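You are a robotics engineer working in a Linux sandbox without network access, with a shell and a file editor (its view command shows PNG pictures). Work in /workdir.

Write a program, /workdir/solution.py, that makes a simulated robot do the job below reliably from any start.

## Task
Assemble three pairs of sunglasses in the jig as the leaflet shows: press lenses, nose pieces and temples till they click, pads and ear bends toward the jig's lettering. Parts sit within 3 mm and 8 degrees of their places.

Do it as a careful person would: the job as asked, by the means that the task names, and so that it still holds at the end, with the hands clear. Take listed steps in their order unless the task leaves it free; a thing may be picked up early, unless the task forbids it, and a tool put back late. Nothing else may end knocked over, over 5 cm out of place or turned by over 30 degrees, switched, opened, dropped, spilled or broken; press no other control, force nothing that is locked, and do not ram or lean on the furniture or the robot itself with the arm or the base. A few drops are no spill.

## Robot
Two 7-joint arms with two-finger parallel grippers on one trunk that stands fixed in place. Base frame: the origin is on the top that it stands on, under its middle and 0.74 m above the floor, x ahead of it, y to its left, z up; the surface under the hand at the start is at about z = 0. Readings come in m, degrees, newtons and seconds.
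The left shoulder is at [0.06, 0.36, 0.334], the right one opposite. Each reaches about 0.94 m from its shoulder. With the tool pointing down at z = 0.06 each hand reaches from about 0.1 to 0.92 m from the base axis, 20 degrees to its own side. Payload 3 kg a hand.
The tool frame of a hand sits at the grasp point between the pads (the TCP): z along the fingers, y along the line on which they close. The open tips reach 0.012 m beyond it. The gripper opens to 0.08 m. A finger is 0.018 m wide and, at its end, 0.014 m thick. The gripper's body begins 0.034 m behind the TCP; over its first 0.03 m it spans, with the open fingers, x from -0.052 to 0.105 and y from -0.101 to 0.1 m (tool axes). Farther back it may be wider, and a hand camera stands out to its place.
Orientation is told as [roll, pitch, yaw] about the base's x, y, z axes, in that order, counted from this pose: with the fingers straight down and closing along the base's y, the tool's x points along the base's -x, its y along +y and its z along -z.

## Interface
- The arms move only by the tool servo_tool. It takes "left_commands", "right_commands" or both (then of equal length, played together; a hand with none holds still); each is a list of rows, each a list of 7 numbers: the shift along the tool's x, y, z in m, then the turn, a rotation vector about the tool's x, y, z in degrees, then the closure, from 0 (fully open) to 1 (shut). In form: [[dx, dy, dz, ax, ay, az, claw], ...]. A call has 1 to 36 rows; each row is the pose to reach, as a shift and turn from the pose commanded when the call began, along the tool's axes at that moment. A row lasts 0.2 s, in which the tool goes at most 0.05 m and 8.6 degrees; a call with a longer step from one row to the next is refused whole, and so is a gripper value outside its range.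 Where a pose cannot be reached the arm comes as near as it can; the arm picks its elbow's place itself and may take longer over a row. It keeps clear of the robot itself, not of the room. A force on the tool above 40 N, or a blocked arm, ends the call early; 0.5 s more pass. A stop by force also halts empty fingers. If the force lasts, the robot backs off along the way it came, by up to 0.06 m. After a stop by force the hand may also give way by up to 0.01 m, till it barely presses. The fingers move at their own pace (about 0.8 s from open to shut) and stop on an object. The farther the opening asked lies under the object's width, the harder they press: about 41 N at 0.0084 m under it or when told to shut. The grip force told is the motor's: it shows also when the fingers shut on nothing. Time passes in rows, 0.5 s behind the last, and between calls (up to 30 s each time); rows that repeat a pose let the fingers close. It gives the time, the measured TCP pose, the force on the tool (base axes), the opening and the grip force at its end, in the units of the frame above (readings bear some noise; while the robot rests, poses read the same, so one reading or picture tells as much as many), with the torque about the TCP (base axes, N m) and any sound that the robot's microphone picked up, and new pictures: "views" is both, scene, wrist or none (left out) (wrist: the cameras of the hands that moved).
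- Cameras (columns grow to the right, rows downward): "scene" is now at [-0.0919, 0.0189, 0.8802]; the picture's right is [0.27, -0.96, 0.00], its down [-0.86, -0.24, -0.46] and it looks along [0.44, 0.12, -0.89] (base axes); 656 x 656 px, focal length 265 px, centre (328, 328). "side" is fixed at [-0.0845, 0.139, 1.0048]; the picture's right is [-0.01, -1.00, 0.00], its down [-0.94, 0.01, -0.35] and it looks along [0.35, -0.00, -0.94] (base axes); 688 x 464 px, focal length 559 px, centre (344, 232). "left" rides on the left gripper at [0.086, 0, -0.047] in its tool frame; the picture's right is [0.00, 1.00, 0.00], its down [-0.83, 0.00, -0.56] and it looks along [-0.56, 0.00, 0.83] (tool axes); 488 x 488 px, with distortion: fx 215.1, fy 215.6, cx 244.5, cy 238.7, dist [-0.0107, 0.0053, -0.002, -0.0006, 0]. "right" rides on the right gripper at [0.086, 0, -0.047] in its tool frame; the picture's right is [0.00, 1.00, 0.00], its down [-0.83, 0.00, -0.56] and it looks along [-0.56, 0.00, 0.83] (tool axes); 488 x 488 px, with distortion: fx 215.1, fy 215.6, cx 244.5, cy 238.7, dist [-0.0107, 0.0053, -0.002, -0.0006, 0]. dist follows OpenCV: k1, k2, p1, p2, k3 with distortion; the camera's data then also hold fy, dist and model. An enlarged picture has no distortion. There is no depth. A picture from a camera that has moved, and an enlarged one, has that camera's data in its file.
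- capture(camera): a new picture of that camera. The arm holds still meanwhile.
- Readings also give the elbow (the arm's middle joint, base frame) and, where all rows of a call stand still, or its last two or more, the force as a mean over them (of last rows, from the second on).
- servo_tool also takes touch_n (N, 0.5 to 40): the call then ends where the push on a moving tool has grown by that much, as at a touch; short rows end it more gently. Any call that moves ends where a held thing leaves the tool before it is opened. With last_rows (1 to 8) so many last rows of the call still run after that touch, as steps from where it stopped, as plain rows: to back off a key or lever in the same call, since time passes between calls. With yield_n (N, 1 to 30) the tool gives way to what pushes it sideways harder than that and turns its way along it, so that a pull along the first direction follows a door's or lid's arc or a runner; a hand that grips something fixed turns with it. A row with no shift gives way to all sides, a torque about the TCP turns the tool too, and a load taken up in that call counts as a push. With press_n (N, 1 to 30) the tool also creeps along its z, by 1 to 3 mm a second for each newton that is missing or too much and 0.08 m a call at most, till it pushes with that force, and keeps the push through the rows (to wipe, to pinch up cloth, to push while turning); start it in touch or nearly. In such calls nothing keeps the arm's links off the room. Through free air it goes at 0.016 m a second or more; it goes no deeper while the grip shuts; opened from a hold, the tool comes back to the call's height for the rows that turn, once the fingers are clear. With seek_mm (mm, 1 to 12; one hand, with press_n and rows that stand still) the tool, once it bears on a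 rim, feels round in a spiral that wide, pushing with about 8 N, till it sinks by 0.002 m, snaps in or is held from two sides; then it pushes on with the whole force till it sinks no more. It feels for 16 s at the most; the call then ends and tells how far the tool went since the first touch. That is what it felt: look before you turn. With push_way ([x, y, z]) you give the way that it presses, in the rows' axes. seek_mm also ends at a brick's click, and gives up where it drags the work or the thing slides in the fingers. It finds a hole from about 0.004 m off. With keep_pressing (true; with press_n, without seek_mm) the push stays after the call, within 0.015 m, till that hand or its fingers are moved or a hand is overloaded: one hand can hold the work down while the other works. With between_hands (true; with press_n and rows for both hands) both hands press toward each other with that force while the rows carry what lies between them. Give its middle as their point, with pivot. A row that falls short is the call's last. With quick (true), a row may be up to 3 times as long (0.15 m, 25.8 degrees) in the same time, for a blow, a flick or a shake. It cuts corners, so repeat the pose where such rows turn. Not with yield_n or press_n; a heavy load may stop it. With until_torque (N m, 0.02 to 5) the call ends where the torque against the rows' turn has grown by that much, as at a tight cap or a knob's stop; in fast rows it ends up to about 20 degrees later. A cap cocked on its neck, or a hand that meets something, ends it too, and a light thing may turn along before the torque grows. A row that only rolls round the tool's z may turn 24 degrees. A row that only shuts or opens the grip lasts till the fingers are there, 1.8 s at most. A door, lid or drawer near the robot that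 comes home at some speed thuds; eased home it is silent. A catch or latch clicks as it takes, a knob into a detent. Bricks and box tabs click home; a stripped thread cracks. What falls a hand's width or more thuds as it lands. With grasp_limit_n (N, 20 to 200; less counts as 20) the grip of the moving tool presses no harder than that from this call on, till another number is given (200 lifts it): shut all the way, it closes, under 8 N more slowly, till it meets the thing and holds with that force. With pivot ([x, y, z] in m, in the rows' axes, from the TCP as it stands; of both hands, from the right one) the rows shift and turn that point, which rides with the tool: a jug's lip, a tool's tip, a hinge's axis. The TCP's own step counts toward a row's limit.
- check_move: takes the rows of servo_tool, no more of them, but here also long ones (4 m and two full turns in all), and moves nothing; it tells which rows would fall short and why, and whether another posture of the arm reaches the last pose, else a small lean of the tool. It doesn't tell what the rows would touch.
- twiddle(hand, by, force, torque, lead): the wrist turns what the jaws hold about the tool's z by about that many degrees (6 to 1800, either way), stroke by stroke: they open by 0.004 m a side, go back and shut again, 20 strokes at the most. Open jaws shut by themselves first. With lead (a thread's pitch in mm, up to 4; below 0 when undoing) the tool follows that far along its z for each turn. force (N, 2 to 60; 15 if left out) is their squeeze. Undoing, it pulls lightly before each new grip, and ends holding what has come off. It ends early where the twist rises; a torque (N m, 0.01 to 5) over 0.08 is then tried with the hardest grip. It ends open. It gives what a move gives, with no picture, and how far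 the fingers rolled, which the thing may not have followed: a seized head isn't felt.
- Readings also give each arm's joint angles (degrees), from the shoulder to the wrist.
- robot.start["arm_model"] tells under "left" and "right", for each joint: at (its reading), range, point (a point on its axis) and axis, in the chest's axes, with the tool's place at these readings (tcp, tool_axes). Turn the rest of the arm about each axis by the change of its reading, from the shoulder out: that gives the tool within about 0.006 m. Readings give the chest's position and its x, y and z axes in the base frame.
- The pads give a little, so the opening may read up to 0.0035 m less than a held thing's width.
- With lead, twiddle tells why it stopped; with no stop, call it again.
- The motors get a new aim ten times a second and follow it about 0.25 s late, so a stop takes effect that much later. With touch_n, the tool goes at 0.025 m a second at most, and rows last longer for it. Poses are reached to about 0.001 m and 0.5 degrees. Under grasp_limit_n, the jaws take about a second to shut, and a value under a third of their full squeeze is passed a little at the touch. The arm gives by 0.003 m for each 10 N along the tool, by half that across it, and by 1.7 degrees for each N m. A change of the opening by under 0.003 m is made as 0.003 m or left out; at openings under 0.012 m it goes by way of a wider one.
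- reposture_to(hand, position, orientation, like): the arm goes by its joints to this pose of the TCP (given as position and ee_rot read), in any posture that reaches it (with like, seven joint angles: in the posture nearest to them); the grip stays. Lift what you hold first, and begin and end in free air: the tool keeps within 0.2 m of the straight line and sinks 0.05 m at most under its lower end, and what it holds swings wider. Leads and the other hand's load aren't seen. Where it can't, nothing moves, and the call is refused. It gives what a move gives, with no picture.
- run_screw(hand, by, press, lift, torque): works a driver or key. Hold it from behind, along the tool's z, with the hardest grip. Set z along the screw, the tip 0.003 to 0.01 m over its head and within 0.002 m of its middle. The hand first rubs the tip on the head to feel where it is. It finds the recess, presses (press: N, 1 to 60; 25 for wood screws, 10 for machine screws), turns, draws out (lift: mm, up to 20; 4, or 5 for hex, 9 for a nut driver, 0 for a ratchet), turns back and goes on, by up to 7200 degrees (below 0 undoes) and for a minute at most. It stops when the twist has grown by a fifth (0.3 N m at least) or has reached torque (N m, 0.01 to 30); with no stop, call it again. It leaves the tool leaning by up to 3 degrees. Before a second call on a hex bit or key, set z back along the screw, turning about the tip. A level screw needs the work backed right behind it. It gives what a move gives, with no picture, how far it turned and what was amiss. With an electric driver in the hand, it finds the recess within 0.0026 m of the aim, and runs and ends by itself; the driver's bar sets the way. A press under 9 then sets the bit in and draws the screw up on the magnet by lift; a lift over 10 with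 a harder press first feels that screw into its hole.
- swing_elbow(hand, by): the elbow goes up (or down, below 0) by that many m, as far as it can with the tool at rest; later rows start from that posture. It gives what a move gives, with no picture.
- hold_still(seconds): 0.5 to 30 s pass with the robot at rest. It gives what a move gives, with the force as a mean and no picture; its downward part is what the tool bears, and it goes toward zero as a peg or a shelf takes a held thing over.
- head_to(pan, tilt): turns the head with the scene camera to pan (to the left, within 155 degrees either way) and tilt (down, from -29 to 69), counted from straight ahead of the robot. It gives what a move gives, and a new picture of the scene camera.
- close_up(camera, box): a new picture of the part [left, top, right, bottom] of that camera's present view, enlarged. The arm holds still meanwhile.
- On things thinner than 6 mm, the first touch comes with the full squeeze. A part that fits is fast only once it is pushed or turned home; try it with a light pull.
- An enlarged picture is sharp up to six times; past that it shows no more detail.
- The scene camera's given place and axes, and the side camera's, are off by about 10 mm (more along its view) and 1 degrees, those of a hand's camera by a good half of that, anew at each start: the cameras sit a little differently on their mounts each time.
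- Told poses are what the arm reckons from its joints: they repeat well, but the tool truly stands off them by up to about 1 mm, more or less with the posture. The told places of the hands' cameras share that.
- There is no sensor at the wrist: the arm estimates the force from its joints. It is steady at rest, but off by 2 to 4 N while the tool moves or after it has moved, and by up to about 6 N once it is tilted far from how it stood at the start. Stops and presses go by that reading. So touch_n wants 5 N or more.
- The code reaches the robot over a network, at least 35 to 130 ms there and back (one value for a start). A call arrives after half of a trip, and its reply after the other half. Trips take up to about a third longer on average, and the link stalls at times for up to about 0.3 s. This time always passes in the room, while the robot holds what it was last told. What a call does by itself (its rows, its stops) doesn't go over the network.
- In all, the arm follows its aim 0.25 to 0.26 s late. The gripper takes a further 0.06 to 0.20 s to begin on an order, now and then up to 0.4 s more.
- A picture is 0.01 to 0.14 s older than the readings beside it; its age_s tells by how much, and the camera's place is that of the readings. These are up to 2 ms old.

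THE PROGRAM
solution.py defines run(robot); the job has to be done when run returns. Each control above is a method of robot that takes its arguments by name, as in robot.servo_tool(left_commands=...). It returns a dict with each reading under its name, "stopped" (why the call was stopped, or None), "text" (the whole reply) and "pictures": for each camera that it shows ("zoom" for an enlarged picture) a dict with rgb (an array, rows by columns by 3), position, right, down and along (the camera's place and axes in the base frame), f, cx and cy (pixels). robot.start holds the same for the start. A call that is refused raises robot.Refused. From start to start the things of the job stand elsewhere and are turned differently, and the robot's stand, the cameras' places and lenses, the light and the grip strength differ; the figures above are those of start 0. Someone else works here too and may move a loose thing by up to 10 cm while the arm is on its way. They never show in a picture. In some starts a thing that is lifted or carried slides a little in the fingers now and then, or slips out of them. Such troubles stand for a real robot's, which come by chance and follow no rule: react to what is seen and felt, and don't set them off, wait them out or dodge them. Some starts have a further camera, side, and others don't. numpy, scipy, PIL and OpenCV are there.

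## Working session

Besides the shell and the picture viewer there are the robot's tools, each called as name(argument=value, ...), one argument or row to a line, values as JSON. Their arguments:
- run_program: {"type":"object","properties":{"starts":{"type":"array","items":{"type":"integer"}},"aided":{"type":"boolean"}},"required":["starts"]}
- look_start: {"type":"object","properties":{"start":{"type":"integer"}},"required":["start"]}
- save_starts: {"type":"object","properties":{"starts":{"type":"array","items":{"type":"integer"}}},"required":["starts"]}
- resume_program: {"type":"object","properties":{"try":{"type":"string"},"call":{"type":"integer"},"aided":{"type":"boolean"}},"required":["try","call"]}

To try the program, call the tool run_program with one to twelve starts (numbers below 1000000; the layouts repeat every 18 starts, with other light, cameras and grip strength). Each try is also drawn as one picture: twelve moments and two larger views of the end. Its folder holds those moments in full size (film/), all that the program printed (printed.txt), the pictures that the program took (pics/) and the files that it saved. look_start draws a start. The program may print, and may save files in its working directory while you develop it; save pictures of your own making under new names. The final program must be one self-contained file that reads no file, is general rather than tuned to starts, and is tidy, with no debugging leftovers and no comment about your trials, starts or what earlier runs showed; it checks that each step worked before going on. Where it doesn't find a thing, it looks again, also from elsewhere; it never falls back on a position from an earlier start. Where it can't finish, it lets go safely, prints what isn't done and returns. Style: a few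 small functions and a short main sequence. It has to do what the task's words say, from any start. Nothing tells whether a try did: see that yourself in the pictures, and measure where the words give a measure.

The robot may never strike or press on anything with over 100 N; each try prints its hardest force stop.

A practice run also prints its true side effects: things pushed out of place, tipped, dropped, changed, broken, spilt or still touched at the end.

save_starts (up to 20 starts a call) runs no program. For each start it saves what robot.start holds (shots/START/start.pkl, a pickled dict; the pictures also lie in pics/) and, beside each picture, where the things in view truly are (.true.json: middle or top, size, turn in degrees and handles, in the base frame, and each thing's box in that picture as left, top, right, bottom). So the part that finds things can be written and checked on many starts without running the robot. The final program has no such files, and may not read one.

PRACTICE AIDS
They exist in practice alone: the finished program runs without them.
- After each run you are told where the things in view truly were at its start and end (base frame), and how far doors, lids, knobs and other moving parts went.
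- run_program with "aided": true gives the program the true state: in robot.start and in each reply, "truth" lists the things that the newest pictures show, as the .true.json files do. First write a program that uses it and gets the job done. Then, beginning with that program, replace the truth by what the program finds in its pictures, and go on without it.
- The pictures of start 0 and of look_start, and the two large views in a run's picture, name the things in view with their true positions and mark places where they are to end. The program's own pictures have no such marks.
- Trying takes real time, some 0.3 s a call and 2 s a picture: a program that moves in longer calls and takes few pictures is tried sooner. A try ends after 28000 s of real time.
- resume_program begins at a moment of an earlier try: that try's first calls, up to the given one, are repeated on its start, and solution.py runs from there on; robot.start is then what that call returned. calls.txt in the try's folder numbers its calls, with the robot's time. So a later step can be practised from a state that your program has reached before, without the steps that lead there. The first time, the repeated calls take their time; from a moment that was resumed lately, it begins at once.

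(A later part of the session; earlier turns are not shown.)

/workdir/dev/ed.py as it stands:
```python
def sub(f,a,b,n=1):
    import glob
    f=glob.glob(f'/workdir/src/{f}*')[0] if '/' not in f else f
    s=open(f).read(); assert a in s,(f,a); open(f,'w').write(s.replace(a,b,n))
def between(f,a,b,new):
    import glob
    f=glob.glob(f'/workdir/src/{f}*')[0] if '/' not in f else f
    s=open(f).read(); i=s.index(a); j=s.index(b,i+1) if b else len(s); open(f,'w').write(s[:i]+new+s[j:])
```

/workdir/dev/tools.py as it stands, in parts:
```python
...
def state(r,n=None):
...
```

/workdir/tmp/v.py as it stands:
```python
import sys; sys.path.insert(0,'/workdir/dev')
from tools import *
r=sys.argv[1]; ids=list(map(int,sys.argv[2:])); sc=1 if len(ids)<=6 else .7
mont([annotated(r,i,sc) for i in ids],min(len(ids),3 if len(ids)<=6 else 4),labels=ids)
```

```bash
cd /workdir
for s in 20 34 27 29 31; do echo "== $s"; grep -v '   pic' runs/022_start$s/log.txt | grep -B3 -m1 Traceback | cut -c1-260; done; for s in 27 29 31 34; do echo "== $s"; grep 'sight' runs/022_start$s/log.txt | sed -E 's/^ *[0-9]+ +[0-9]+ +[0-9]+ +sight //; s/(\] [0-9.]+)( [0-9.]+)* /\1 /' | awk '{print}' | cut -c1-120 | head -24; done
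```

```text
== 20
  77   131   27   sight nose piece [25] 0.21 0.17 0.12 0.10 0.08 0.07 [ 170.5 -205.8    4.9][93.3 14.3  3. ] TRUE d[ 229.9 -118.2   -6.2] tilt 0
  78   135   27    . repos r  [ 563.1 -297.5  214.5] [0 9 0] F [0 0 3] w80.0 q[  6   6   1 128   1  55   7]  
  79   136   27    . repos r  [ 568.9 -289.4  140. ] [0 2 0] F [-1 -1  0] w80.0 q[  7  13   1 134  -1  35   8] stopped (right hand): the force on the tool passed its limit at 40 N (the readings are from after the stop); the commanded pose is now the measured o
  79   136   27 Traceback (most recent call last):
== 34
 143   238   47    . repos l  [349.6 361.5 700.2] [0 0 0] F [ 1 -1  0] w79.6 q[  0 -31   0  92   0 119   0]  
 144   240   47    . repos r  [ 581.9 -323.2  444.6] [0 0 0] F [0 0 2] w79.8 q[  1  -7   3 110   0  77   4]  
 145   242   47    . repos r  [ 602.1 -285.5  148.7] [0 1 0] F [2 0 2] w79.8 q[  8  16   0 127   1  37   7] stopped (right hand): the force on the tool passed its limit at 40 N (the readings are from after the stop); the commanded pose is now the measured one 
 145   242   47 Traceback (most recent call last):
== 27
 118   198   37    . repos l  [480.9  -3.  327.2] [ 0 17  0] F [1 2 0] w79.9 q[ 40  10  -2 105  11  79  34]  
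 120   200   37    . repos l  [300.1  19.1 354.9] [  0  17 -22] F [ 2  1 -2] w79.9 q[ 51 -15   0 129   8  80  26]  
 121   202   37    . repos l  [170.8  91.3 330.1] [  0  17 -43] F [ 1  2 -2] w79.9 q[ 62 -36   1 151   6  82  18] the left forearm leant on something, up to 88 N | hardest press of base, trunk or arm so far: 32 N | stopped (left hand): the arm was blocked (for
 121   202   37 Traceback (most recent call last):
== 29
 179   294   53    . repos r  [199.6 199.3 235.6] [   0  -15 -180] F [0 0 2] w80.2 q[  70   14    3  115   16   57 -117]  
 181   297   54    . repos r  [446.3 -41.2 500.6] [ 7 -5 94] F [ 0  0 -1] w80.2 q[ 36  -9   0 104   8  88 -58]  
 182   300   54    . repos r  [ 350.7 -359.2  699.6] [0 0 0] F [1 0 2] w80.2 q[  2 -31  -1  92   0 119   1]  
 182   300   57 Traceback (most recent call last):
== 31
 149   235   38    . repos l  [ 170.4 -155.   293.1] [ 0 34  0] F [ 0  0 -3] w80.1 q[ 68   6   0 118  33  74  53]  
 151   237   39    . repos l  [170.3  -5.4 293.3] [ 0 34  0] F [ 0  0 -3] w80.1 q[ 62 -16  -2 143  30  74  46]  
 153   239   39    . repos l  [170.6 144.9 293.8] [ 0 34  0] F [ 0  0 -4] w80.1 q[ 46 -40  -2 160  22  85  38]  
 154   239   43 Traceback (most recent call last):
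== 27
blue lens [20] 0.16 [ -73.6 -297.5   12.1][-27.9  -0.6  48.7] TRUE d[-72.1 -56.8 -12.4] tilt 0
brown lens [20] 0.34 [ -76.9 -330.5   12.9][-57.3   2.2   1.3] TRUE d[-149.3  -98.6  -11.8] tilt 0
blue lens [25] 0.89 [  -2.3 -241.5   23. ][-2.8 -3.8  2.4] TRUE d[-0.7 -0.8 -1.5] tilt 0
green lens [25] 0.73 [ -66.  -155.9   19.9][0.7 0.1 1.6] TRUE d[-0.5  0.7 -4.6] tilt 0
brown lens [26] 0.87 [  63.2 -166.1   23.3][16.6  7.6  6.8] TRUE d[-0.3 -0.4 -1.2] tilt 0
nose piece [26] 0.19 [  77.5 -233.6   15. ][ 88.1  19.2 -35.9] TRUE d[-49.8 -97.   10.9] tilt 0
nose piece [29, 30] 0.07 [ 184.1 -211.    11.1][ 79.7  19.3 175.5] TRUE d[ 65.4 -77.5   7. ] tilt 0
black front [31] 0.42 [-168.2  -26.4   -0.3][  0.    0.5 147.8] TRUE d[ 0.1 -0.8 -0.8] tilt 0
nose piece [32] 0.53 [-53.2 -88.1  14.4][  2.2  -0.6 134.7] TRUE d[-0.2 -1.1  0.6] tilt 0
nose piece [33, 34] 0.15 [  4.9 -70.6  11.7][  90.3    6.  -179.2] TRUE d[59.4 20.2 -1.5] tilt 0
nose piece [35, 36] 0.11 [-10.6 -71.6  12.1][   4.7   11.3 -169. ] TRUE d[43.7 20.  -0.6] tilt 0
nose piece [37] 0.53 [ 119.  -134.6    2.2][  7.4   4.2 159.7] TRUE d[ 0.2 -2.5 -3.2] tilt 0
cream front [39] 0.53 [27.8 92.7 17.7][  -2.8    2.5 -147.3] TRUE d[ 0.1 -1.   1.2] tilt 2
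== 29
nose piece [21] 0.52 [ -84.4 -392.9    5.2][  3.3  -3.8 160. ] TRUE d[ 0.3  0.3 -0.1] tilt 0
nose piece [23] 0.46 [-206.4 -258.4    0.2][ 16.8 -11.4 174.8] TRUE d[-121.4  136.2   -5.7] tilt 0
blue lens [24] 0.92 [   0.9 -159.    20.2][ 4.8 -5.5  0.5] TRUE d[ 1.1  0.8 -3.4] tilt 0
blue lens [25, 26] 0.15 [  -6.6 -232.7    4.5][ 8.1 -1.6 11.8] TRUE d[  3.5   7.1 -17.1] tilt 56
blue lens [27, 28] 0.14 [  -6.1 -236.5    4. ][-1.8  2.4  7.6] TRUE d[  4.    3.4 -17.6] tilt 56
blue lens [29, 30] 0.14 [  -5.8 -235.8    4.2][ 7.9 -0.3 10.8] TRUE d[  4.3   4.  -17.4] tilt 56
green lens [24] 0.83 [ -66.2 -238.6   19.2][3.9 2.5 5.2] TRUE d[-0.1  0.3 -4.5] tilt 0
blue lens [31] 0.11 [  65.1 -293.4    0.7][-42.2  -5.5 139.7] TRUE d[ 75.1 -53.7 -21. ] tilt 56
brown lens [31] 0.83 [  72.3 -237.6   21.9][-0.6  2.7 -1.5] TRUE d[-0.6  0.2 -1.7] tilt 0
nose piece [31] 0.13 [ 167.  -181.9    9.8][97.1 19.2 11.6] TRUE d[ 123.4 -103.2   -1.4] tilt 0
nose piece [33] 0.14 [  5.8 -71.5  33.5][98.3  3.8 -6.9] TRUE d[-37.9   8.9  20.9] tilt 0
nose piece [34, 35] 0.09 [ 13.4 -72.   17.3][ -0.1  -6.5 -16.2] TRUE d[-30.1   9.2   3.8] tilt 0
blue lens [36] 0.16 [ 169.6 -127.7   20.8][-79.6  37.5  90.7] TRUE d[169.5  32.   -3. ] tilt 0
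nose piece [36] 0.53 [ 44.6 -76.4  12.8][10.8 -7.1 16.3] TRUE d[ 1.1  2.  -0.7] tilt 0
cream front [37] 0.10 [-138.8  143.6    5.9][  2.2  14.2 166.9] TRUE d[-19.7 -61.8   1. ] tilt 7
red front [37] 0.46 [-148.6   46.3    7.1][  5.2  -2.8 -73.5] TRUE d[1.2 0.4 0.4] tilt 6
black front [38] 0.14 [  0.5 110.3   1.6][   7.5  -21.2 -100.7] TRUE d[-65.3   4.5  -4.6] tilt 15
black front [39, 40] 0.13 [  2.5 114.1  -6.3][-9.1 35.4 81.7] TRUE d[-63.5   9.6 -13.2] tilt 15
blue lens [38] 0.12 [-81.3  89.6  26.3][ 11.5 -62.3  76. ] TRUE d[-80.8 249.3   2.5] tilt 0
black front [41] 0.38 [ 65.  106.3   4.1][ -0.5 -14.3 -89.7] TRUE d[-0.5 -0.4 -1.8] tilt 15
cream front [42] 0.58 [-119.8  205.9    4.9][ -2.6   5.  156.8] TRUE d[ 0.2 -0.2  0.2] tilt 7
blue lens [53] 0.21 [  -4.5 -548.5   20.7][-9.5 47.6 -4.4] TRUE d[   5.5 -308.6   -1. ] tilt 56
blue lens [54] 0.12 [  64.9 -466.9   -4.4][61.4 17.3 81.3] TRUE d[  75.  -227.1  -26.2] tilt 56
== 31
nose piece [23] 0.58 [-162.5 -198.5    0.9][ 4.5  9.6 75.4] TRUE d[-0.6  0.6 -2.6] tilt 0
blue lens [24] 0.92 [   2.6 -166.    21.5][-5.5  7.1  3.9] TRUE d[-0.2  1.  -1.6] tilt 0
green lens [24] 0.82 [ -73.8 -158.8   16.2][0.2 5.5 0. ] TRUE d[-1.6  1.1 -7. ] tilt 0
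brown lens [25] 0.87 [  71.6 -158.6   21.4][-0.6  2.6  0.5] TRUE d[-0.2  1.4 -1.7] tilt 0
red front [26] 0.42 [-162.3  -14.4    4.1][-3.4 -3.6 64.9] TRUE d[-0.7  2.3 -0.1] tilt 4
cream front [27] 0.57 [ -3.3 -20.3  16.1][ -1.8  -5.7 -28. ] TRUE d[-0.6  2.1 -0.1] tilt 7
nose piece [27] 0.47 [-89.5 -47.9   6.3][ 6.3  1.6 32.4] TRUE d[-3.7  3.3 -9.9] tilt 21
nose piece [28, 29] 0.10 [-11.7  -3.2   3.5][79.6  2.8 98.4] TRUE d[ 79.1  45.8 -12.6] tilt 21
nose piece [30] 0.53 [ 129.7 -134.3    6.4][  3.2 -10.3 -76.3] TRUE d[218.7 -75.5 -10.8] tilt 21
black front [37] 0.51 [-195.8  367.    -0.9][  0.1   0.2 -40.8] TRUE d[ 0.2  0.9 -0.1] tilt 0
== 34
brown lens [20] 0.11 [-227.2 -353.3   12.9][ -3.5 -40.7  -4.3] TRUE d[-299.8 -121.2  -10.3] tilt 0
blue lens [21] 0.16 [  -4.5 -293.5    7.4][-31.3  -5.9  45. ] TRUE d[-13.9 -70.7 -14.8] tilt 55
brown lens [21] 0.30 [ -73.5 -335.4   21.5][-57.2   3.6   2.2] TRUE d[-145.9 -103.4   -1.7] tilt 0
nose piece [21] 0.40 [ -94.4 -314.    12.6][ 0.8  0.6 -0.8] TRUE d[ 0.2 -0.   2.2] tilt 0
blue lens [26] 0.92 [   1.1 -159.    21. ][ 5.2 -8.9  0.5] TRUE d[ 0.9  0.6 -2.2] tilt 0
blue lens [27, 28] 0.14 [   1.2 -225.8   11.8][ 14.1 -38.7 157.2] TRUE d[ -7.9  -3.1 -10.4] tilt 55
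green lens [26] 0.82 [ -75.4 -236.7   20. ][4.7 2.  2.9] TRUE d[ 0.3  0.1 -3.1] tilt 0
blue lens [29] 0.13 [  69.4 -291.8    9.6][-42.   -9.4 143. ] TRUE d[ 60.  -69.4 -12.6] tilt 55
brown lens [29] 0.83 [  71.2 -231.8   22.8][-0.1  3.3  1.8] TRUE d[-1.  -0.2 -0.3] tilt 0
black front [31] 0.49 [-33.6 -14.4  14.5][   2.5   -3.  -129.4] TRUE d[-0.5 -0.2 -0.7] tilt 3
nose piece [31] 0.33 [ -88.8 -112.9    5.1][ 90.8  18.9 141.9] TRUE d[ 15.  198.   -3.7] tilt 0
nose piece [32, 33] 0.46 [ -88.  -112.1    5.1][ 90.5  17.9 136.8] TRUE d[ 15.5 198.4  -3.8] tilt 0
nose piece [34, 35] 0.10 [  0.6 -62.4  33.3][86.2  1.1 -0.8] TRUE d[ 95.6 251.4  23. ] tilt 0
nose piece [36] 0.13 [ 60.3 -70.7   1. ][   2.5   13.4 -163.2] TRUE d[-138.9  183.3   -2.3] tilt 0
cream front [39] 0.56 [109.7  94.6  11.9][ 8.6  5.5 37.7] TRUE d[0.  0.7 1.5] tilt 10
nose piece [39] 0.11 [85.9 72.7 20.9][ -3.5 -15.8   4.1] TRUE d[-122.6  324.9   15.1] tilt 0
red front [41] 0.14 [  0.3 238.2  16. ][ 4.9 -4.7 82.9] TRUE d[-63.6  -4.6  -1.3] tilt 0
red front [42, 43] 0.14 [  1.7 237.3  15. ][-3.5  0.5 80. ] TRUE d[-63.1  -4.9  -2.2] tilt 0
red front [44] 0.51 [ 65.5 242.2  18.3][ -0.3  -0.2 -70.9] TRUE d[ 1.1 -0.3  1.1] tilt 0
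nose piece [50] 0.35 [ 207.6 -255.9    2.7][  0.7   0.4 -45.1] TRUE d[-0.3  0.  -1.7] tilt 0
```

```bash
cd /workdir && wc -l src/*.py && cat build.sh && cat src/10* src/20*
```

```text
   70 src/10_geometry.py
  167 src/20_shapes.py
  218 src/30_vision.py
  122 src/40_parts.py
  193 src/50_arm.py
  128 src/60_plan.py
  168 src/70_cell.py
  269 src/80_job.py
 1335 total
#!/bin/bash
# build.sh [dev]: joins src/*.py into sol.py (for offline tests) and, with an argument, into solution.py
cd /workdir; cat src/*.py > dev/sol.py
[ "$1" = final ] && cp dev/sol.py solution.py
[ "$1" = dev ] && cat dev/sol.py dev/hooks.py > solution.py
exit 0
"""Assemble three pairs of sunglasses in the jig.

Lengths are in mm, angles in degrees, and poses are 4x4 matrices in the base frame.
"""
from collections import Counter, namedtuple
from functools import cache
from itertools import islice, product

import cv2
import numpy as np
from scipy import fft
from scipy.optimize import least_squares
from scipy.spatial import KDTree
from scipy.spatial.transform import Rotation

inv, norm = np.linalg.inv, np.linalg.norm
rng = np.random.default_rng(0)


# ---------------------------------------------------------------- poses

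def frame(place=(0, 0, 0), axes=np.eye(3)):
    pose = np.zeros(np.shape(place)[:-1] + (4, 4))
    pose[..., :3, :3], pose[..., :3, 3], pose[..., 3, 3] = axes, place, 1
    return pose


def shift(x=0, y=0, z=0):
    return frame((x, y, z))


def turn(axes, *angles):
    return frame(axes=Rotation.from_euler(axes, np.squeeze(angles), degrees=True).as_matrix())


def twist(pose):
    """A pose as six numbers: its shift and its rotation vector."""
    angles = Rotation.from_matrix(pose[..., :3, :3]).as_rotvec(degrees=True)
    return np.concatenate([pose[..., :3, 3], angles], -1)


def untwist(six):
    six = np.array(six, float)
    return frame(six[..., :3], Rotation.from_rotvec(six[..., 3:], degrees=True).as_matrix())


def apply(pose, points):
    return np.atleast_2d(points) @ np.swapaxes(pose[..., :3, :3], -1, -2) + pose[..., None, :3, 3]


def unit(vectors):
    return vectors / (norm(vectors, axis=-1, keepdims=True) + 1e-12)


def place(pose):
    return pose[..., :3, 3]


def angle(a, b):
    return np.degrees(np.arccos(np.clip(unit(a) @ unit(b), -1, 1)))


def level(pose, height):
    """A pose with its tilt taken out, at a height."""
    return shift(*place(pose)[:2], height) @ turn('z', np.degrees(np.arctan2(pose[1, 0], pose[0, 0])))


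UP, DOWN = np.array([0, 0, 1]), turn('y', 180)


# ---------------------------------------------------------------- shapes

def rectangle(x, y, z, half_x, half_y):
    return np.array([(x + i * half_x, y + j * half_y, z) for i, j in ((-1, -1), (1, -1), (1, 1), (-1, 1))])


def oval(x, y, z, half_x, half_y, power=2, offset=0, count=40):
    """A superellipse, moved outward by an offset."""
    angles = np.arange(count) * 2 * np.pi / count
    ray = np.c_[np.cos(angles), np.sin(angles)]
    rim = ray / norm(ray, power, axis=1)[:, None] * (half_x, half_y)
    outward = unit(np.sign(ray) * np.abs(ray) ** (power - 1) / (half_x, half_y))
    return np.c_[rim + offset * outward + (x, y), np.full(count, z)]


def solid(rings):
    """Closes a stack of rings at both ends. A list of rings that ends as it began is closed already."""
    rings = np.array(rings, float)
    caps = np.broadcast_to(rings.mean(1, keepdims=True), rings.shape)
    return np.concatenate([caps[:1], rings, caps[-1:]])


def box(x0, x1, y0, y1, z0, z1):
    return solid([rectangle((x0 + x1) / 2, (y0 + y1) / 2, z, abs(x1 - x0) / 2, abs(y1 - y0) / 2) for z in (z0, z1)])


def lathe(x, y, profile, count=20):
    return [oval(x, y, z, radius, radius, count=count) for radius, z in profile]


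class Shape:
    """The surface of a rigid thing, made of stacks of rings."""

    def __init__(self, *stacks):
        quads, edges = [], []
        for stack in map(np.array, stacks):
            a, d = stack[:-1], stack[1:]
            b, c = np.roll(a, -1, 1), np.roll(d, -1, 1)
            normal = unit(np.cross(c - a, d - b))
            quads.append(np.stack([a, b, c, d, normal], 2).reshape(-1, 5, 3))
            for end, axis in ((b, 0), (d, 1)):
                edges.append(np.stack([a, end, normal, np.roll(normal, 1, axis)], 2).reshape(-1, 4, 3))
        self.quads, self.edges = np.vstack(quads), np.vstack(edges)
        triangles = np.vstack([self.quads[:, [0, 1, 2]], self.quads[:, [0, 2, 3]]])
        areas = norm(np.cross(triangles[:, 1] - triangles[:, 0], triangles[:, 2] - triangles[:, 0]), axis=1) / 2
        self.triangles = triangles[areas > 1e-6]
        corners = self.quads[:, 0]
        self.middle = (corners.min(0) + corners.max(0)) / 2
        self.radius = norm(corners - self.middle, axis=1).max()

    def cloud(self, step):
        """Points about a step apart on the surface."""
        points = []
        for a, b, c, d, _ in self.quads:
            u = np.linspace(0, 1, int(max(norm(b - a), norm(c - d)) / step) + 2)[:, None, None]
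            v = np.linspace(0, 1, int(max(norm(d - a), norm(c - b)) / step) + 2)[:, None]
            points.append(((a + (b - a) * u) * (1 - v) + (d + (c - d) * u) * v).reshape(-1, 3))
        points = np.vstack(points)
        return points[np.unique(np.round(points / step), axis=0, return_index=True)[1]]

    def hides(self, points, eye):
        """Tells which points lie behind this shape as seen from the eye."""
        rays = self.triangles - eye
        rays = rays[np.linalg.det(rays) < -1e-6]
        sight = points - eye
        weights = inv(rays.transpose(0, 2, 1)).astype(np.float32) @ sight.T.astype(np.float32)
        return ((weights.min(1) > -1e-6) & (weights.sum(1) > 1 + 0.2 / norm(sight, axis=1))).any(0)

    def outline(self, eye, count):
        """Points on the creases and contours that the eye sees, and the edges' directions there."""
        start, end, left, right = self.edges.transpose(1, 0, 2)
        facing = [((eye - start) * normal).sum(1) > 0 for normal in (left, right)]
        seen = (facing[0] != facing[1]) | (facing[0] & ((left * right).sum(1) < 0.8))
        start, along = start[seen], (end - start)[seen]
        lengths = np.r_[0, np.cumsum(norm(along, axis=1))]
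        marks = (np.arange(count) + 0.5) / count * lengths[-1]
        k = np.searchsorted(lengths, marks) - 1
        points = start[k] + unit(along[k]) * (marks - lengths[k])[:, None]
        seen = ~self.hides(points, eye)
        return points[seen], unit(along[k])[seen]

    def skin(self, eye, count):
        """Points on the faces that the eye sees, evenly spread over its view."""
        views = np.maximum(-np.linalg.det(self.triangles - eye), 0)
        k = np.searchsorted(np.cumsum(views), (np.arange(count) + 0.5) / count * views.sum())
        points = (self.triangles[k] * rng.dirichlet((2, 2, 2), count)[:, :, None]).sum(1)
        return points[~self.hides(points, eye)]


def front_shape(lens):
    """Face down on z = 0, brow toward +x."""
    rim = [(3.2, 0), (4, 1.1), (4, 5.5), (3.3, 6.4), (1.5, 6.4), (.3, 4.7), (.3, 2.6), (-1.3, 2.6), (-1.3, 0), (3.2, 0)]
    socket = [(0, 6.5, 5), (12.4, 6.5, 5), (12.4, 4.55, 3.05), (10.9, 3.15, 1.65), (3, 3.15, 1.65)]
    return Shape(*[[oval(0, y, z, *lens, offset) for offset, z in rim] for y in (-33, 33)],
                 *[solid([rectangle(8, y, *level) for level in socket]) for y in (-66.5, 66.5)],
                 box(4, 12, -12, 12, 1.5, 5.4), solid(lathe(8, 0, [(1.8, 4), (1.8, 9.8), (.9, 10.8)], 12)))


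def lens_shape(lens):
    """The lower side of its edge on z = 0, bulging downward."""
    half_x, half_y, power = lens
    levels = [(.5, -1.5), (1, 0), (1, 2), (.5, .5)]
    return Shape(solid([oval(0, 0, z, half_x * size, half_y * size, power) for size, z in levels]))


def nose_shape():
    """The middle of its hub at the origin, pads toward -x."""
    hub = lathe(0, 0, [(5.5, -4.8), (5.5, 4.8), (3.2, 4.8), (2, 3.6), (2, -3.6), (3.2, -4.8), (5.5, -4.8)])
    pad = [(-4.8, .6), (-4.2, 0), (4.2, 0), (4.8, .6)]
    return Shape(hub, *[apply(turn('z', -17.6 * side),
                              solid([oval(-10.2, 3.6 * side, z, 7.1 - cut, 1.72 - cut, 8, 0, 16) for z, cut in pad]))
                        for side in (-1, 1)])


def temple_shape():
    """Upright, its shoulder at the origin, the ear bend toward -x."""
    shaft = [(0, 0, 4.8), (0, 24, 4.8), (0, 60, 3.45), (0, 88, 3), (-4, 101, 3.4), (-12.5, 116, 4.6),
             (-25, 133, 5.4), (-30, 138.2, 2.6)]
    return Shape(solid([rectangle(x, 0, z, half, 2) for x, z, half in shaft]), box(-5.2, 5.2, -2.3, 2.3, 3.2, 6.4),
                 solid([rectangle(0, 0, z, 3 - cut, 1.5 - cut) for z, cut in ((-6.6, .8), (-5.6, 0), (0, 0))]))


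def finger_solids(opening):
    """Both fingers in the tool frame: pad, backing and shank."""
    tip = [(-5.5, 8.8), (8.7, 8.8), (10.6, 7.9), (12, 5.5)]
    sections = [[(z, half, inner, outer) for z, half in tip] for inner, outer in ((0, 9.5), (9.5, 14.5))]
    sections.append([(-37, 10.5, 17.8, 27), (-24, 10, 17.8, 26.7), (-5.5, 8.8, 8.4, 15.7)])
    return [solid([rectangle(0, side * (opening + inner + outer) / 2, z, half, (outer - inner) / 2)
                   for z, half, inner, outer in section]) for section in sections for side in (-1, 1)]


def jig_solids():
    """The jig's plate with its three nests, its lettering toward -x."""
    solids = [box(-117.4, 117.4, -97.4, 97.4, 0, 8)]
    for row in ROWS.values():
        solids.append(box(row - 16, row + 18, -76, 76, 8, 13))
        for side in (-1, 1):
            end = shift(row + 8) @ turn('z', 90 - 90 * side)
            walls = [[rectangle(0, 77 - half, z, 12, half) for z, half in ((8, 2.6), (17.4, 2.6), (20.4, 1.35))]]
            walls += [[rectangle(x * (12 - half), 68.2, z, half, 3.8) for z, half in ((8, 2.6), (17.4, 2.6), (20.4, 1.3))]
                      for x in (-1, 1)]
            solids += [apply(end, solid(rings)) for rings in walls + [lathe(0, 88, [(6, 8), (6, 8.5)])]]
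    return solids


def tray_solids():
    """The trays and the temple rack beside the jig."""
    solids = [box(-111.5, 111.5, 130, 269, 0, 6), box(-111.5, 111.5, -323, -128, 0, 6), box(-123, 123, 313, 356, 0, 6)]
    for row in ROWS.values():
        solids += [box(row - 11, row + 11, 134, 266, 6, 18), box(row - 13, row + 13, -306, -282, 6, 12)]
        solids += [solid(lathe(row, y, [(11, 6), (11, 22)])) for y in (-160, -232)]
    return solids


ROWS = {'cream': -72, 'red': 0, 'black': 72}
LENSES = {'cream': (17, 24, 2), 'red': (22.5, 22.5, 2), 'black': (19, 24, 3.9)}
RACK = [shift(x, 335, 12.5) @ turn('z', -90) @ turn('y', -3) for x in range(-100, 101, 40)]
JIG = Shape(*jig_solids())
NESTS = Shape(*[box(row - 10, row + 12, -55, 55, 12.9, 13) for row in ROWS.values()])
HOLDERS = Shape(*[box(x - 7, x + 7, 325, 345, 6, 32) for x in place(np.array(RACK))[:, 0]])
STATION = Shape(*jig_solids(), *tray_solids())
LEAFLET = Shape(apply(turn('z', 3), solid([rectangle(268, 20, 0, 115, 215), rectangle(370, 20, 215, 13, 215)])))
SURROUNDINGS = Shape(box(-140, 130, -700, -445, 0, 8), box(-115, 115, -700, -465, 0, 170),
                     box(150, 385, -900, -470, 0, 215), box(385, 390, -700, 640, 0, 500),
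                     box(-400, 390, 640, 645, 0, 500))
```

```bash
cd /workdir && cat src/30* src/40*
```

```text
# ---------------------------------------------------------------- vision

class Picture:
    """An image, its pinhole camera, the colour it gives to grey, and the (shape, pose) pairs in its way."""

    def __init__(self, image, camera, focal, centre, grey=160, blockers=()):
        self.image, self.camera, self.focal, self.centre = image, camera, focal, centre
        self.grey, self.blockers = grey, blockers

    def project(self, points):
        local = (points - place(self.camera)) @ self.camera[:3, :3]
        return local[..., :2] / np.maximum(local[..., 2:], 1) * self.focal + self.centre

    def shows(self, points):
        pixels = self.project(points)
        seen = ((pixels > 3) & (pixels < np.array(self.image.shape[1::-1]) - 4)).all(1)
        for shape, pose in self.blockers:
            seen &= ~shape.hides(apply(inv(pose), points), place(inv(pose) @ self.camera))
        return seen

    def around(self, point, radius, grain):
        """The part round a point, turned to face it and resampled to a grain in mm a pixel."""
        sight = point - place(self.camera)
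        right = unit(np.cross(self.camera[:3, 1], sight))
        axes = np.c_[right, np.cross(unit(sight), right), unit(sight)]
        return self.warped(axes, norm(sight) / grain, np.full(2, radius / grain), np.full(2, int(2 * radius / grain)))

    def warped(self, axes, focal, centre, size):
        """The view from the same place with other axes and another lens."""
        def lens(f, c):
            return np.array([[f, 0, c[0]], [0, f, c[1]], [0, 0, 1]])
        fine = int(np.clip(np.ceil(self.focal / focal), 1, 6))
        mapping = lens(focal * fine, (centre + .5) * fine - .5) @ axes.T @ self.camera[:3, :3]
        image = cv2.warpPerspective(self.image, mapping @ inv(lens(self.focal, self.centre)), tuple(size * fine),
                                    flags=cv2.INTER_LINEAR, borderMode=cv2.BORDER_REPLICATE)
        image = cv2.resize(image, tuple(size), interpolation=cv2.INTER_AREA)
        return Picture(image, frame(place(self.camera), axes), focal, centre, self.grey)

    def from_above(self, point, size, grain):
        """A map of the level square round a point, in which things keep their size wherever they lie."""
        sight = (point - place(self.camera)) @ DOWN[:3, :3] / grain
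        return self.warped(DOWN[:3, :3], sight[2], size / 2 - sight[:2], np.full(2, size))

    def tones(self):
        return cv2.GaussianBlur(np.sqrt(self.image.astype(np.float32)), (0, 0), 0.9)

    def edge_field(self):
        """For each pixel a complex number: how surely an edge runs there, at twice the angle of its normal."""
        tones = self.tones()
        slope = cv2.Sobel(tones, cv2.CV_32F, 1, 0, scale=1 / 8) + 1j * cv2.Sobel(tones, cv2.CV_32F, 0, 1, scale=1 / 8)
        field = (slope ** 2).sum(2)
        strength = np.sqrt(np.abs(field))
        return field / (strength + 1e-6) / (strength + 0.3)


def sample(image, pixels):
    rows, columns = (np.clip(pixels[..., k] + .5, 0, image.shape[1 - k] - 1).astype(int) for k in (1, 0))
    return image[rows, columns]


def seen_outline(shape, pose, picture, count):
    points, along = shape.outline(place(inv(pose) @ picture.camera), count)
    seen = picture.shows(apply(pose, points))
    return points[seen], along[seen]


def edge_pixels(picture, poses, points, along):
    """Where edge points fall in the picture, and their normals there as complex numbers."""
    pixels = picture.project(apply(poses, points))
    tangent = (picture.project(apply(poses, points + along / 10)) - pixels) @ (1, 1j)
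    return pixels, 1j * tangent / (np.abs(tangent) + 1e-9)


def doubt(pose, picture, spread):
    """The covariance of a pose from its spread along and about its axes, and along the line of sight."""
    sight = np.r_[unit(place(inv(pose) @ picture.camera)), 0, 0, 0] * spread[6]
    return np.diag(np.square(spread[:6])) + np.outer(sight, sight)


def climb(shape, guess, pictures, spread, grains, pivot):
    """Improves a rough pose by drawing many round it and following those that best lie on edges."""
    centred = guess @ pivot
    mean, scatter = np.zeros(6), doubt(centred, pictures[0], spread)
    prior, margin = inv(scatter), 2.5 * np.trace(scatter[:3, :3]) ** .5
    pose = guess
    for grain in grains:
        views = []
        for picture in pictures:
            patch = picture.around(apply(pose, shape.middle)[0], 1.1 * shape.radius + margin, grain)
            views.append((patch, patch.edge_field(), seen_outline(shape, pose, picture, 200)))
        for _ in range(4):
            steps = rng.multivariate_normal(mean, scatter, 200)
            poses = centred @ untwist(steps) @ inv(pivot)
            scores = -0.002 * (steps @ prior * steps).sum(1)
            for patch, field, outline in views:
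                pixels, normals = edge_pixels(patch, poses, *outline)
                scores += (sample(field, pixels) * normals.conj() ** 2).real.sum(1) / 150 / len(views)
            best = steps[np.argsort(-scores)[:16]]
            mean, scatter = best.mean(0), 0.7 * np.cov(best.T) + 0.3 * scatter
        pose = centred @ untwist(mean) @ inv(pivot)
    return pose


def nearest_edges(tones, pixels, normals, reach):
    """Along each normal, the distance to the likeliest edge within about reach pixels, and a weight for it."""
    steps = np.arange(-2 * reach - 2, 2 * reach + 2.1, .5)
    line = (pixels @ (1, 1j))[:, None] + normals[:, None] * steps
    values = cv2.remap(tones, line.real.astype(np.float32), line.imag.astype(np.float32), cv2.INTER_CUBIC,
                       borderMode=cv2.BORDER_REPLICATE)
    slope = norm(values[:, 2:] - values[:, :-2], axis=2)
    before, here, after, steps = slope[:, :-2], slope[:, 1:-1], slope[:, 2:], steps[2:-2]
    merit = (here >= before) * (here > after) * np.minimum(here, .6) * np.exp(-(steps / reach) ** 2 / 2)
    best = np.arange(len(merit)), merit.argmax(1)
    nudge = (before - after)[best] / np.minimum((before - 2 * here + after)[best], -1e-9) / 4
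    return steps[best[1]] + np.clip(nudge, -.5, .5), np.clip((merit[best] - .06) / .3, 0, 1)


def polish(shape, guess, pictures, spread, grain, pivot=np.eye(4)):
    """Fits the shape's edges to the nearest edges in the pictures."""
    centred = guess @ pivot
    patches = [picture.around(apply(guess, shape.middle)[0], 1.15 * shape.radius + 5, grain) for picture in pictures]
    tones = [patch.tones() for patch in patches]
    step, prior = np.zeros(6), 3 * inv(doubt(centred, pictures[0], spread))
    for reach in (3, 2.5, 2, 1.5, 1.5):
        poses = centred @ untwist(step + np.eye(7, 6, -1) / 100) @ inv(pivot)
        table = np.zeros((0, 8))
        for picture, patch, tone in zip(pictures, patches, tones):
            pixels, normals = edge_pixels(patch, poses, *seen_outline(shape, poses[0], picture, 400))
            if normals.size:
                slopes = ((pixels[1:] - pixels[0]) @ (1, 1j) * normals[0].conj()).real * 100
                table = np.vstack([table, np.column_stack([*slopes, *nearest_edges(tone, pixels[0], normals[0], reach)])])
        slopes, gaps, weights, change = table[:, :6], table[:, 6], table[:, 7], np.zeros(6)
        for _ in range(6):
            trust = weights / (1 + (2 * (gaps - slopes @ change) / reach) ** 2)
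            change = np.linalg.solve(slopes.T * trust @ slopes + prior, slopes.T * trust @ gaps - prior @ step)
        step += change
    return centred @ untwist(step) @ inv(pivot)


def fit(shape, guess, pictures, spread, grain, pivot=None):
    """The pose near a guess that suits the pictures best. The spread counts at a pivot, or at the shape's middle."""
    pivot = shift(*shape.middle) if pivot is None else pivot
    rough = climb(shape, guess, pictures, spread, (4 * grain, 2.5 * grain, 1.5 * grain), pivot)
    return polish(shape, rough, pictures, spread, grain, pivot)


def support(shape, pose, picture, grain):
    """From 0 to 1, how well the picture shows the shape's edges on all of its sides."""
    patch = picture.around(apply(pose, shape.middle)[0], 1.15 * shape.radius + 5, grain)
    pixels, normals = edge_pixels(patch, pose, *seen_outline(shape, pose, picture, 400))
    if len(pixels) < 30:
        return 0
    gaps, weights = nearest_edges(patch.tones(), pixels, normals, 1.5)
    found = weights / (1 + gaps ** 2) * (np.cos(np.angle(sample(patch.edge_field(), pixels) / normals ** 2)) > .6)
    outward = normals * np.sign(((pixels - patch.centre) @ (1, 1j) / normals).real)
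    sides = (np.angle(outward) / np.pi * 3 + 3).astype(int) % 6
    counts = np.bincount(sides)
    return np.exp(np.average(np.log(np.bincount(sides, found) / (counts + 1e-9) + .02), weights=np.minimum(counts, 12)))


def solve_mount(jig, jig_views, finger_views):
    """The error in a camera's told place, and the jig's pose, from (told camera, fitted pose) pairs."""
    def gaps(view, pose, mount, marks):
        camera, seen = view
        a, b = apply(inv(camera) @ seen, marks), apply(inv(camera @ mount) @ pose, marks)
        return ((a[:, :2] / a[:, 2:] - b[:, :2] / b[:, 2:]) * a[:, 2:]).ravel()

    def residuals(x):
        mount, pose = untwist(x[:6]), jig @ untwist([*x[6:9], 0, 0, x[9]])
        pads = np.vstack([rectangle(0, 0, z, 9, 25) for z in (-5, 12)])
        return np.concatenate([*[gaps(view, pose, mount, rectangle(0, 0, 10, 110, 90)) for view in jig_views],
                               *[4 * gaps(view, np.eye(4), mount, pads) for view in finger_views],
                               x[:6] * np.repeat([.03, .3], 3)])

    x = least_squares(residuals, np.zeros(10), loss='soft_l1', f_scale=.4).x
    return untwist(x[:6]), jig @ untwist([*x[6:9], 0, 0, x[9]])


def skin_colours(shape, pose, picture, count=150):
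    points = apply(pose, shape.skin(place(inv(pose) @ picture.camera), count))
    return sample(picture.image, picture.project(points[picture.shows(points)]))


def likeness(colours, grey, tint):
    """How well colours suit a tint, which is a mean and a spread of log brightness, redness and blueness."""
    logs = np.log(colours / grey + .03).astype(np.float32)
    traits = logs @ np.array([[1 / 3, 1, 0], [1 / 3, -1, -1], [1 / 3, 0, 1]], np.float32)
    return np.exp(-(((traits - tint[0]) / tint[1]) ** 2).sum(-1) / 2).astype(np.float32)


def correlate(spectrum, pixels, values):
    """The mean of a map times the values at some pixels, for every shift of those pixels."""
    template = np.zeros(spectrum.shape, np.complex64)
    columns, rows = np.round(pixels - len(spectrum) / 2).astype(int).T
    np.add.at(template, (rows, columns), values / len(pixels))
    return spectrum * fft.fft2(template).conj()


def matches(shape, tint, attitudes, picture, point, reach, grain):
    """Rough poses within reach of a point, from the best match of outline and colour on."""
    size = fft.next_fast_len(int(2 * (reach + 1.3 * shape.radius) / grain))
    view = picture.from_above(point, size, grain)
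    edges = fft.fft2(view.edge_field().astype(np.complex64))
    colour = fft.fft2(likeness(view.image, picture.grey, tint))
    surround = correlate(colour, view.project(oval(*point, shape.radius, shape.radius)), -.4)
    poses, scores = frame(point) @ np.array(attitudes) @ shift(*-shape.middle), []
    for pose in poses:
        eye = place(inv(pose) @ view.camera)
        pixels, normals = edge_pixels(view, pose, *shape.outline(eye, int(12 * shape.radius / grain)))
        inside = correlate(colour, view.project(apply(pose, shape.skin(eye, 100))), .6)
        scores.append(fft.ifft2(correlate(edges, pixels, normals ** 2) + inside + surround).real)
    best, choice = np.max(scores, 0), np.argmax(scores, 0)
    rows, columns = np.nonzero(best == cv2.dilate(best, np.ones((9, 9))))
    offsets = np.c_[size / 2 - columns, rows - size / 2, 0 * rows] * grain
    return [frame(offsets[k]) @ poses[choice[rows[k], columns[k]]] for k in np.argsort(-best[rows, columns])
            if np.abs(offsets[k]).max() <= reach]


# ---------------------------------------------------------------- the parts and their grips

Grip = namedtuple('Grip', 'pose opening width cost')
Seat = namedtuple('Seat', 'kind colour place')
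TILTS = range(-40, 41, 10)


def tip_drop(tilt):
    """How far the rounded fingertips reach below the middle of the pads when the hand leans."""
    sine, cosine = np.sin(np.radians(abs(tilt))), np.cos(np.radians(tilt))
    return max(x * sine + z * cosine for x, z in ((5.5, 9), (7.9, 7.6), (8.8, 5.7)))


def grips(tips, opening, width, cost=0, tilts=TILTS):
    """Grips that close along the y of a frame, with the fingertips just down to its origin."""
    return [Grip(tips @ shift(z=tip_drop(tilt)) @ turn('y', tilt) @ turn('z', flip) @ DOWN @ shift(z=-3),
                 opening, width, cost + abs(tilt) / 40) for tilt in tilts for flip in (0, 180)]


def yaws(step, stop=360, rest=np.eye(4)):
    return [turn('z', yaw) @ rest for yaw in range(0, stop, step)]


class Kind:
    """A sort of part: how it looks, how it may lie, how it is gripped and which turns leave it the same."""

    def __init__(self, name, count, shape, tint, attitudes, grips, twins=(np.eye(4),), grain=.45, sure=.3, force=22):
        self.name, self.count, self.shape, self.tint, self.attitudes = name, count, shape, tint, attitudes
        self.grips, self.twins, self.grain, self.sure, self.force = grips, twins, grain, sure, force
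        self.cloud = shape.cloud(2)


class Part:
    def __init__(self, kind, pose, merit):
        self.kind, self.pose, self.merit, self.seat, self.tries = kind, pose, merit, None, 0

    def middle(self):
        return apply(self.pose, self.kind.shape.middle)[0]

    def cloud(self):
        return apply(self.pose, self.kind.cloud)


def front_kind(colour, tint):
    lens = LENSES[colour]
    bridge = 23.2 if colour == 'black' else 27.5
    choices = grips(shift(z=1.2), 52, bridge) + grips(shift(z=2.8), 52, bridge, 1.5)
    for y in (-33, 33):
        inner, outer = (oval(0, y, 1.2, *lens, offset, 8) for offset in (-1.3, 4))
        for a, b in zip(inner, outer):
            if abs(a[0]) > 1:
                heading = np.degrees(np.arctan2(a[0] - b[0], b[1] - a[1]))
                choices += grips(frame((a + b) / 2) @ turn('z', heading), 15, 5.3, 4, (-25, 0, 25))
    return Kind(f'{colour} front', 1, front_shape(lens), tint, [yaws(5)], choices, sure=.27)


def lens_kind(colour, name, tint):
    half_x, half_y, _ = LENSES[colour]
    choices = (grips(shift(z=-.5) @ turn('z', 90), 2 * half_x + 12, 2 * half_x - 1)
               + grips(shift(z=-.5), 2 * half_y + 12, 2 * half_y - 1, 2))
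    leans = [np.eye(4)] + [turn(axis, tilt) for axis in 'xy' for tilt in (-40, 40)]
    attitudes = [[lean @ yaw for yaw in yaws(180 if half_x == half_y else 30, 180)] for lean in leans]
    twins = yaws(20 if half_x == half_y else 180)
    return Kind(f'{name} lens', 2, lens_shape(LENSES[colour]), tint, attitudes, choices, twins, sure=.5)


def nose_kind():
    lengthwise = turn('z', -17.6) @ shift(-5.9, 4.6) @ turn('x', 90) @ turn('z', 90)
    choices = grips(lengthwise, 33, 22.8, 2, (-40, -30, 30, 40))
    for side in (-1, 1):
        across = turn('z', -17.6 * side) @ shift(-8, -4.05 * side)
        choices += grips(across @ shift(z=-2.8), 30, 19) + grips(across, 26, 19, 1.5)
    attitudes = [yaws(15), yaws(15, rest=turn('x', 90) @ turn('z', -17.6))]
    return Kind('nose piece', 3, nose_shape(), ((.25, .02, -.01), (.35, .08, .08)), attitudes, choices,
                [np.eye(4), turn('x', 180)], grain=.23)


def temple_kind(colour, tint):
    choices = [grip for x, z, cost in ((-4, 94, 0), (-8, 101, .5), (-12.5, 107, 1))
               for grip in grips(shift(x, 0, z), 22, 4.5, cost, range(-50, 51, 10))]
    return Kind(f'{colour} temple', 2, temple_shape(), tint, [], choices, force=200)


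TINTS = {'cream': ((-.08, .08, -.16), (.4, .1, .1)), 'red': ((-1.1, 1.05, -.08), (.5, .35, .2)),
         'black': ((-1.6, .1, -.1), (.5, .2, .2))}
FRONT = {colour: front_kind(colour, tint) for colour, tint in TINTS.items()}
TEMPLE = {colour: temple_kind(colour, tint) for colour, tint in TINTS.items()}
LENS = {'cream': lens_kind('cream', 'blue', ((-.8, -.25, .7), (.45, .3, .35))),
        'red': lens_kind('red', 'brown', ((-1.15, .5, -.55), (.45, .2, .28))),
        'black': lens_kind('black', 'green', ((-1, -.45, -.4), (.45, .25, .25)))}
NOSE = nose_kind()
KINDS = [*FRONT.values(), *LENS.values(), NOSE, *TEMPLE.values()]
STEPS = [[Seat(FRONT[c], c, (row, 0, 13)) for c, row in ROWS.items()],
         [Seat(LENS[c], c, (0, y, 2.6)) for c in ROWS for y in (-33, 33)],
         [Seat(NOSE, c, (8, 0, 10.8)) for c in ROWS],
         [Seat(TEMPLE[c], c, (8, y, 12.4)) for c in ROWS for y in (-66.5, 66.5)]]


def merit(kind, pose, pictures):
    """From 0 to 1, how well the pictures show a part of this kind at a pose."""
    marks = []
    for picture in pictures:
        colours = skin_colours(kind.shape, pose, picture)
        suits = likeness(colours, picture.grey, kind.tint).sum() / max(len(colours), 10)
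        marks.append(support(kind.shape, pose, picture, max(kind.grain, .35)) * suits ** .5)
    return np.mean(marks)


def sightings(kind, pictures, point, reach, count, guesses=()):
    """The likeliest parts of a kind within reach of a point, the best first."""
    shape, picture = kind.shape, pictures[0]
    seeds, found = list(guesses), []
    for attitudes in kind.attitudes:
        rough = matches(shape, kind.tint, attitudes, picture, point, reach, 4 * kind.grain)
        seeds += [pose for pose in rough[:count + 6] if picture.shows(apply(pose, shape.middle))[0]][:count]
    for pose in seeds:
        if likeness(skin_colours(shape, pose, picture), picture.grey, kind.tint).sum() > 10:
            pose = fit(shape, pose, pictures, (2, 2, 2, 15, 15, 6, 7), max(kind.grain, .35))
            found.append(Part(kind, pose, merit(kind, pose, pictures)))
    return sorted(found, key=lambda part: -part.merit)
```

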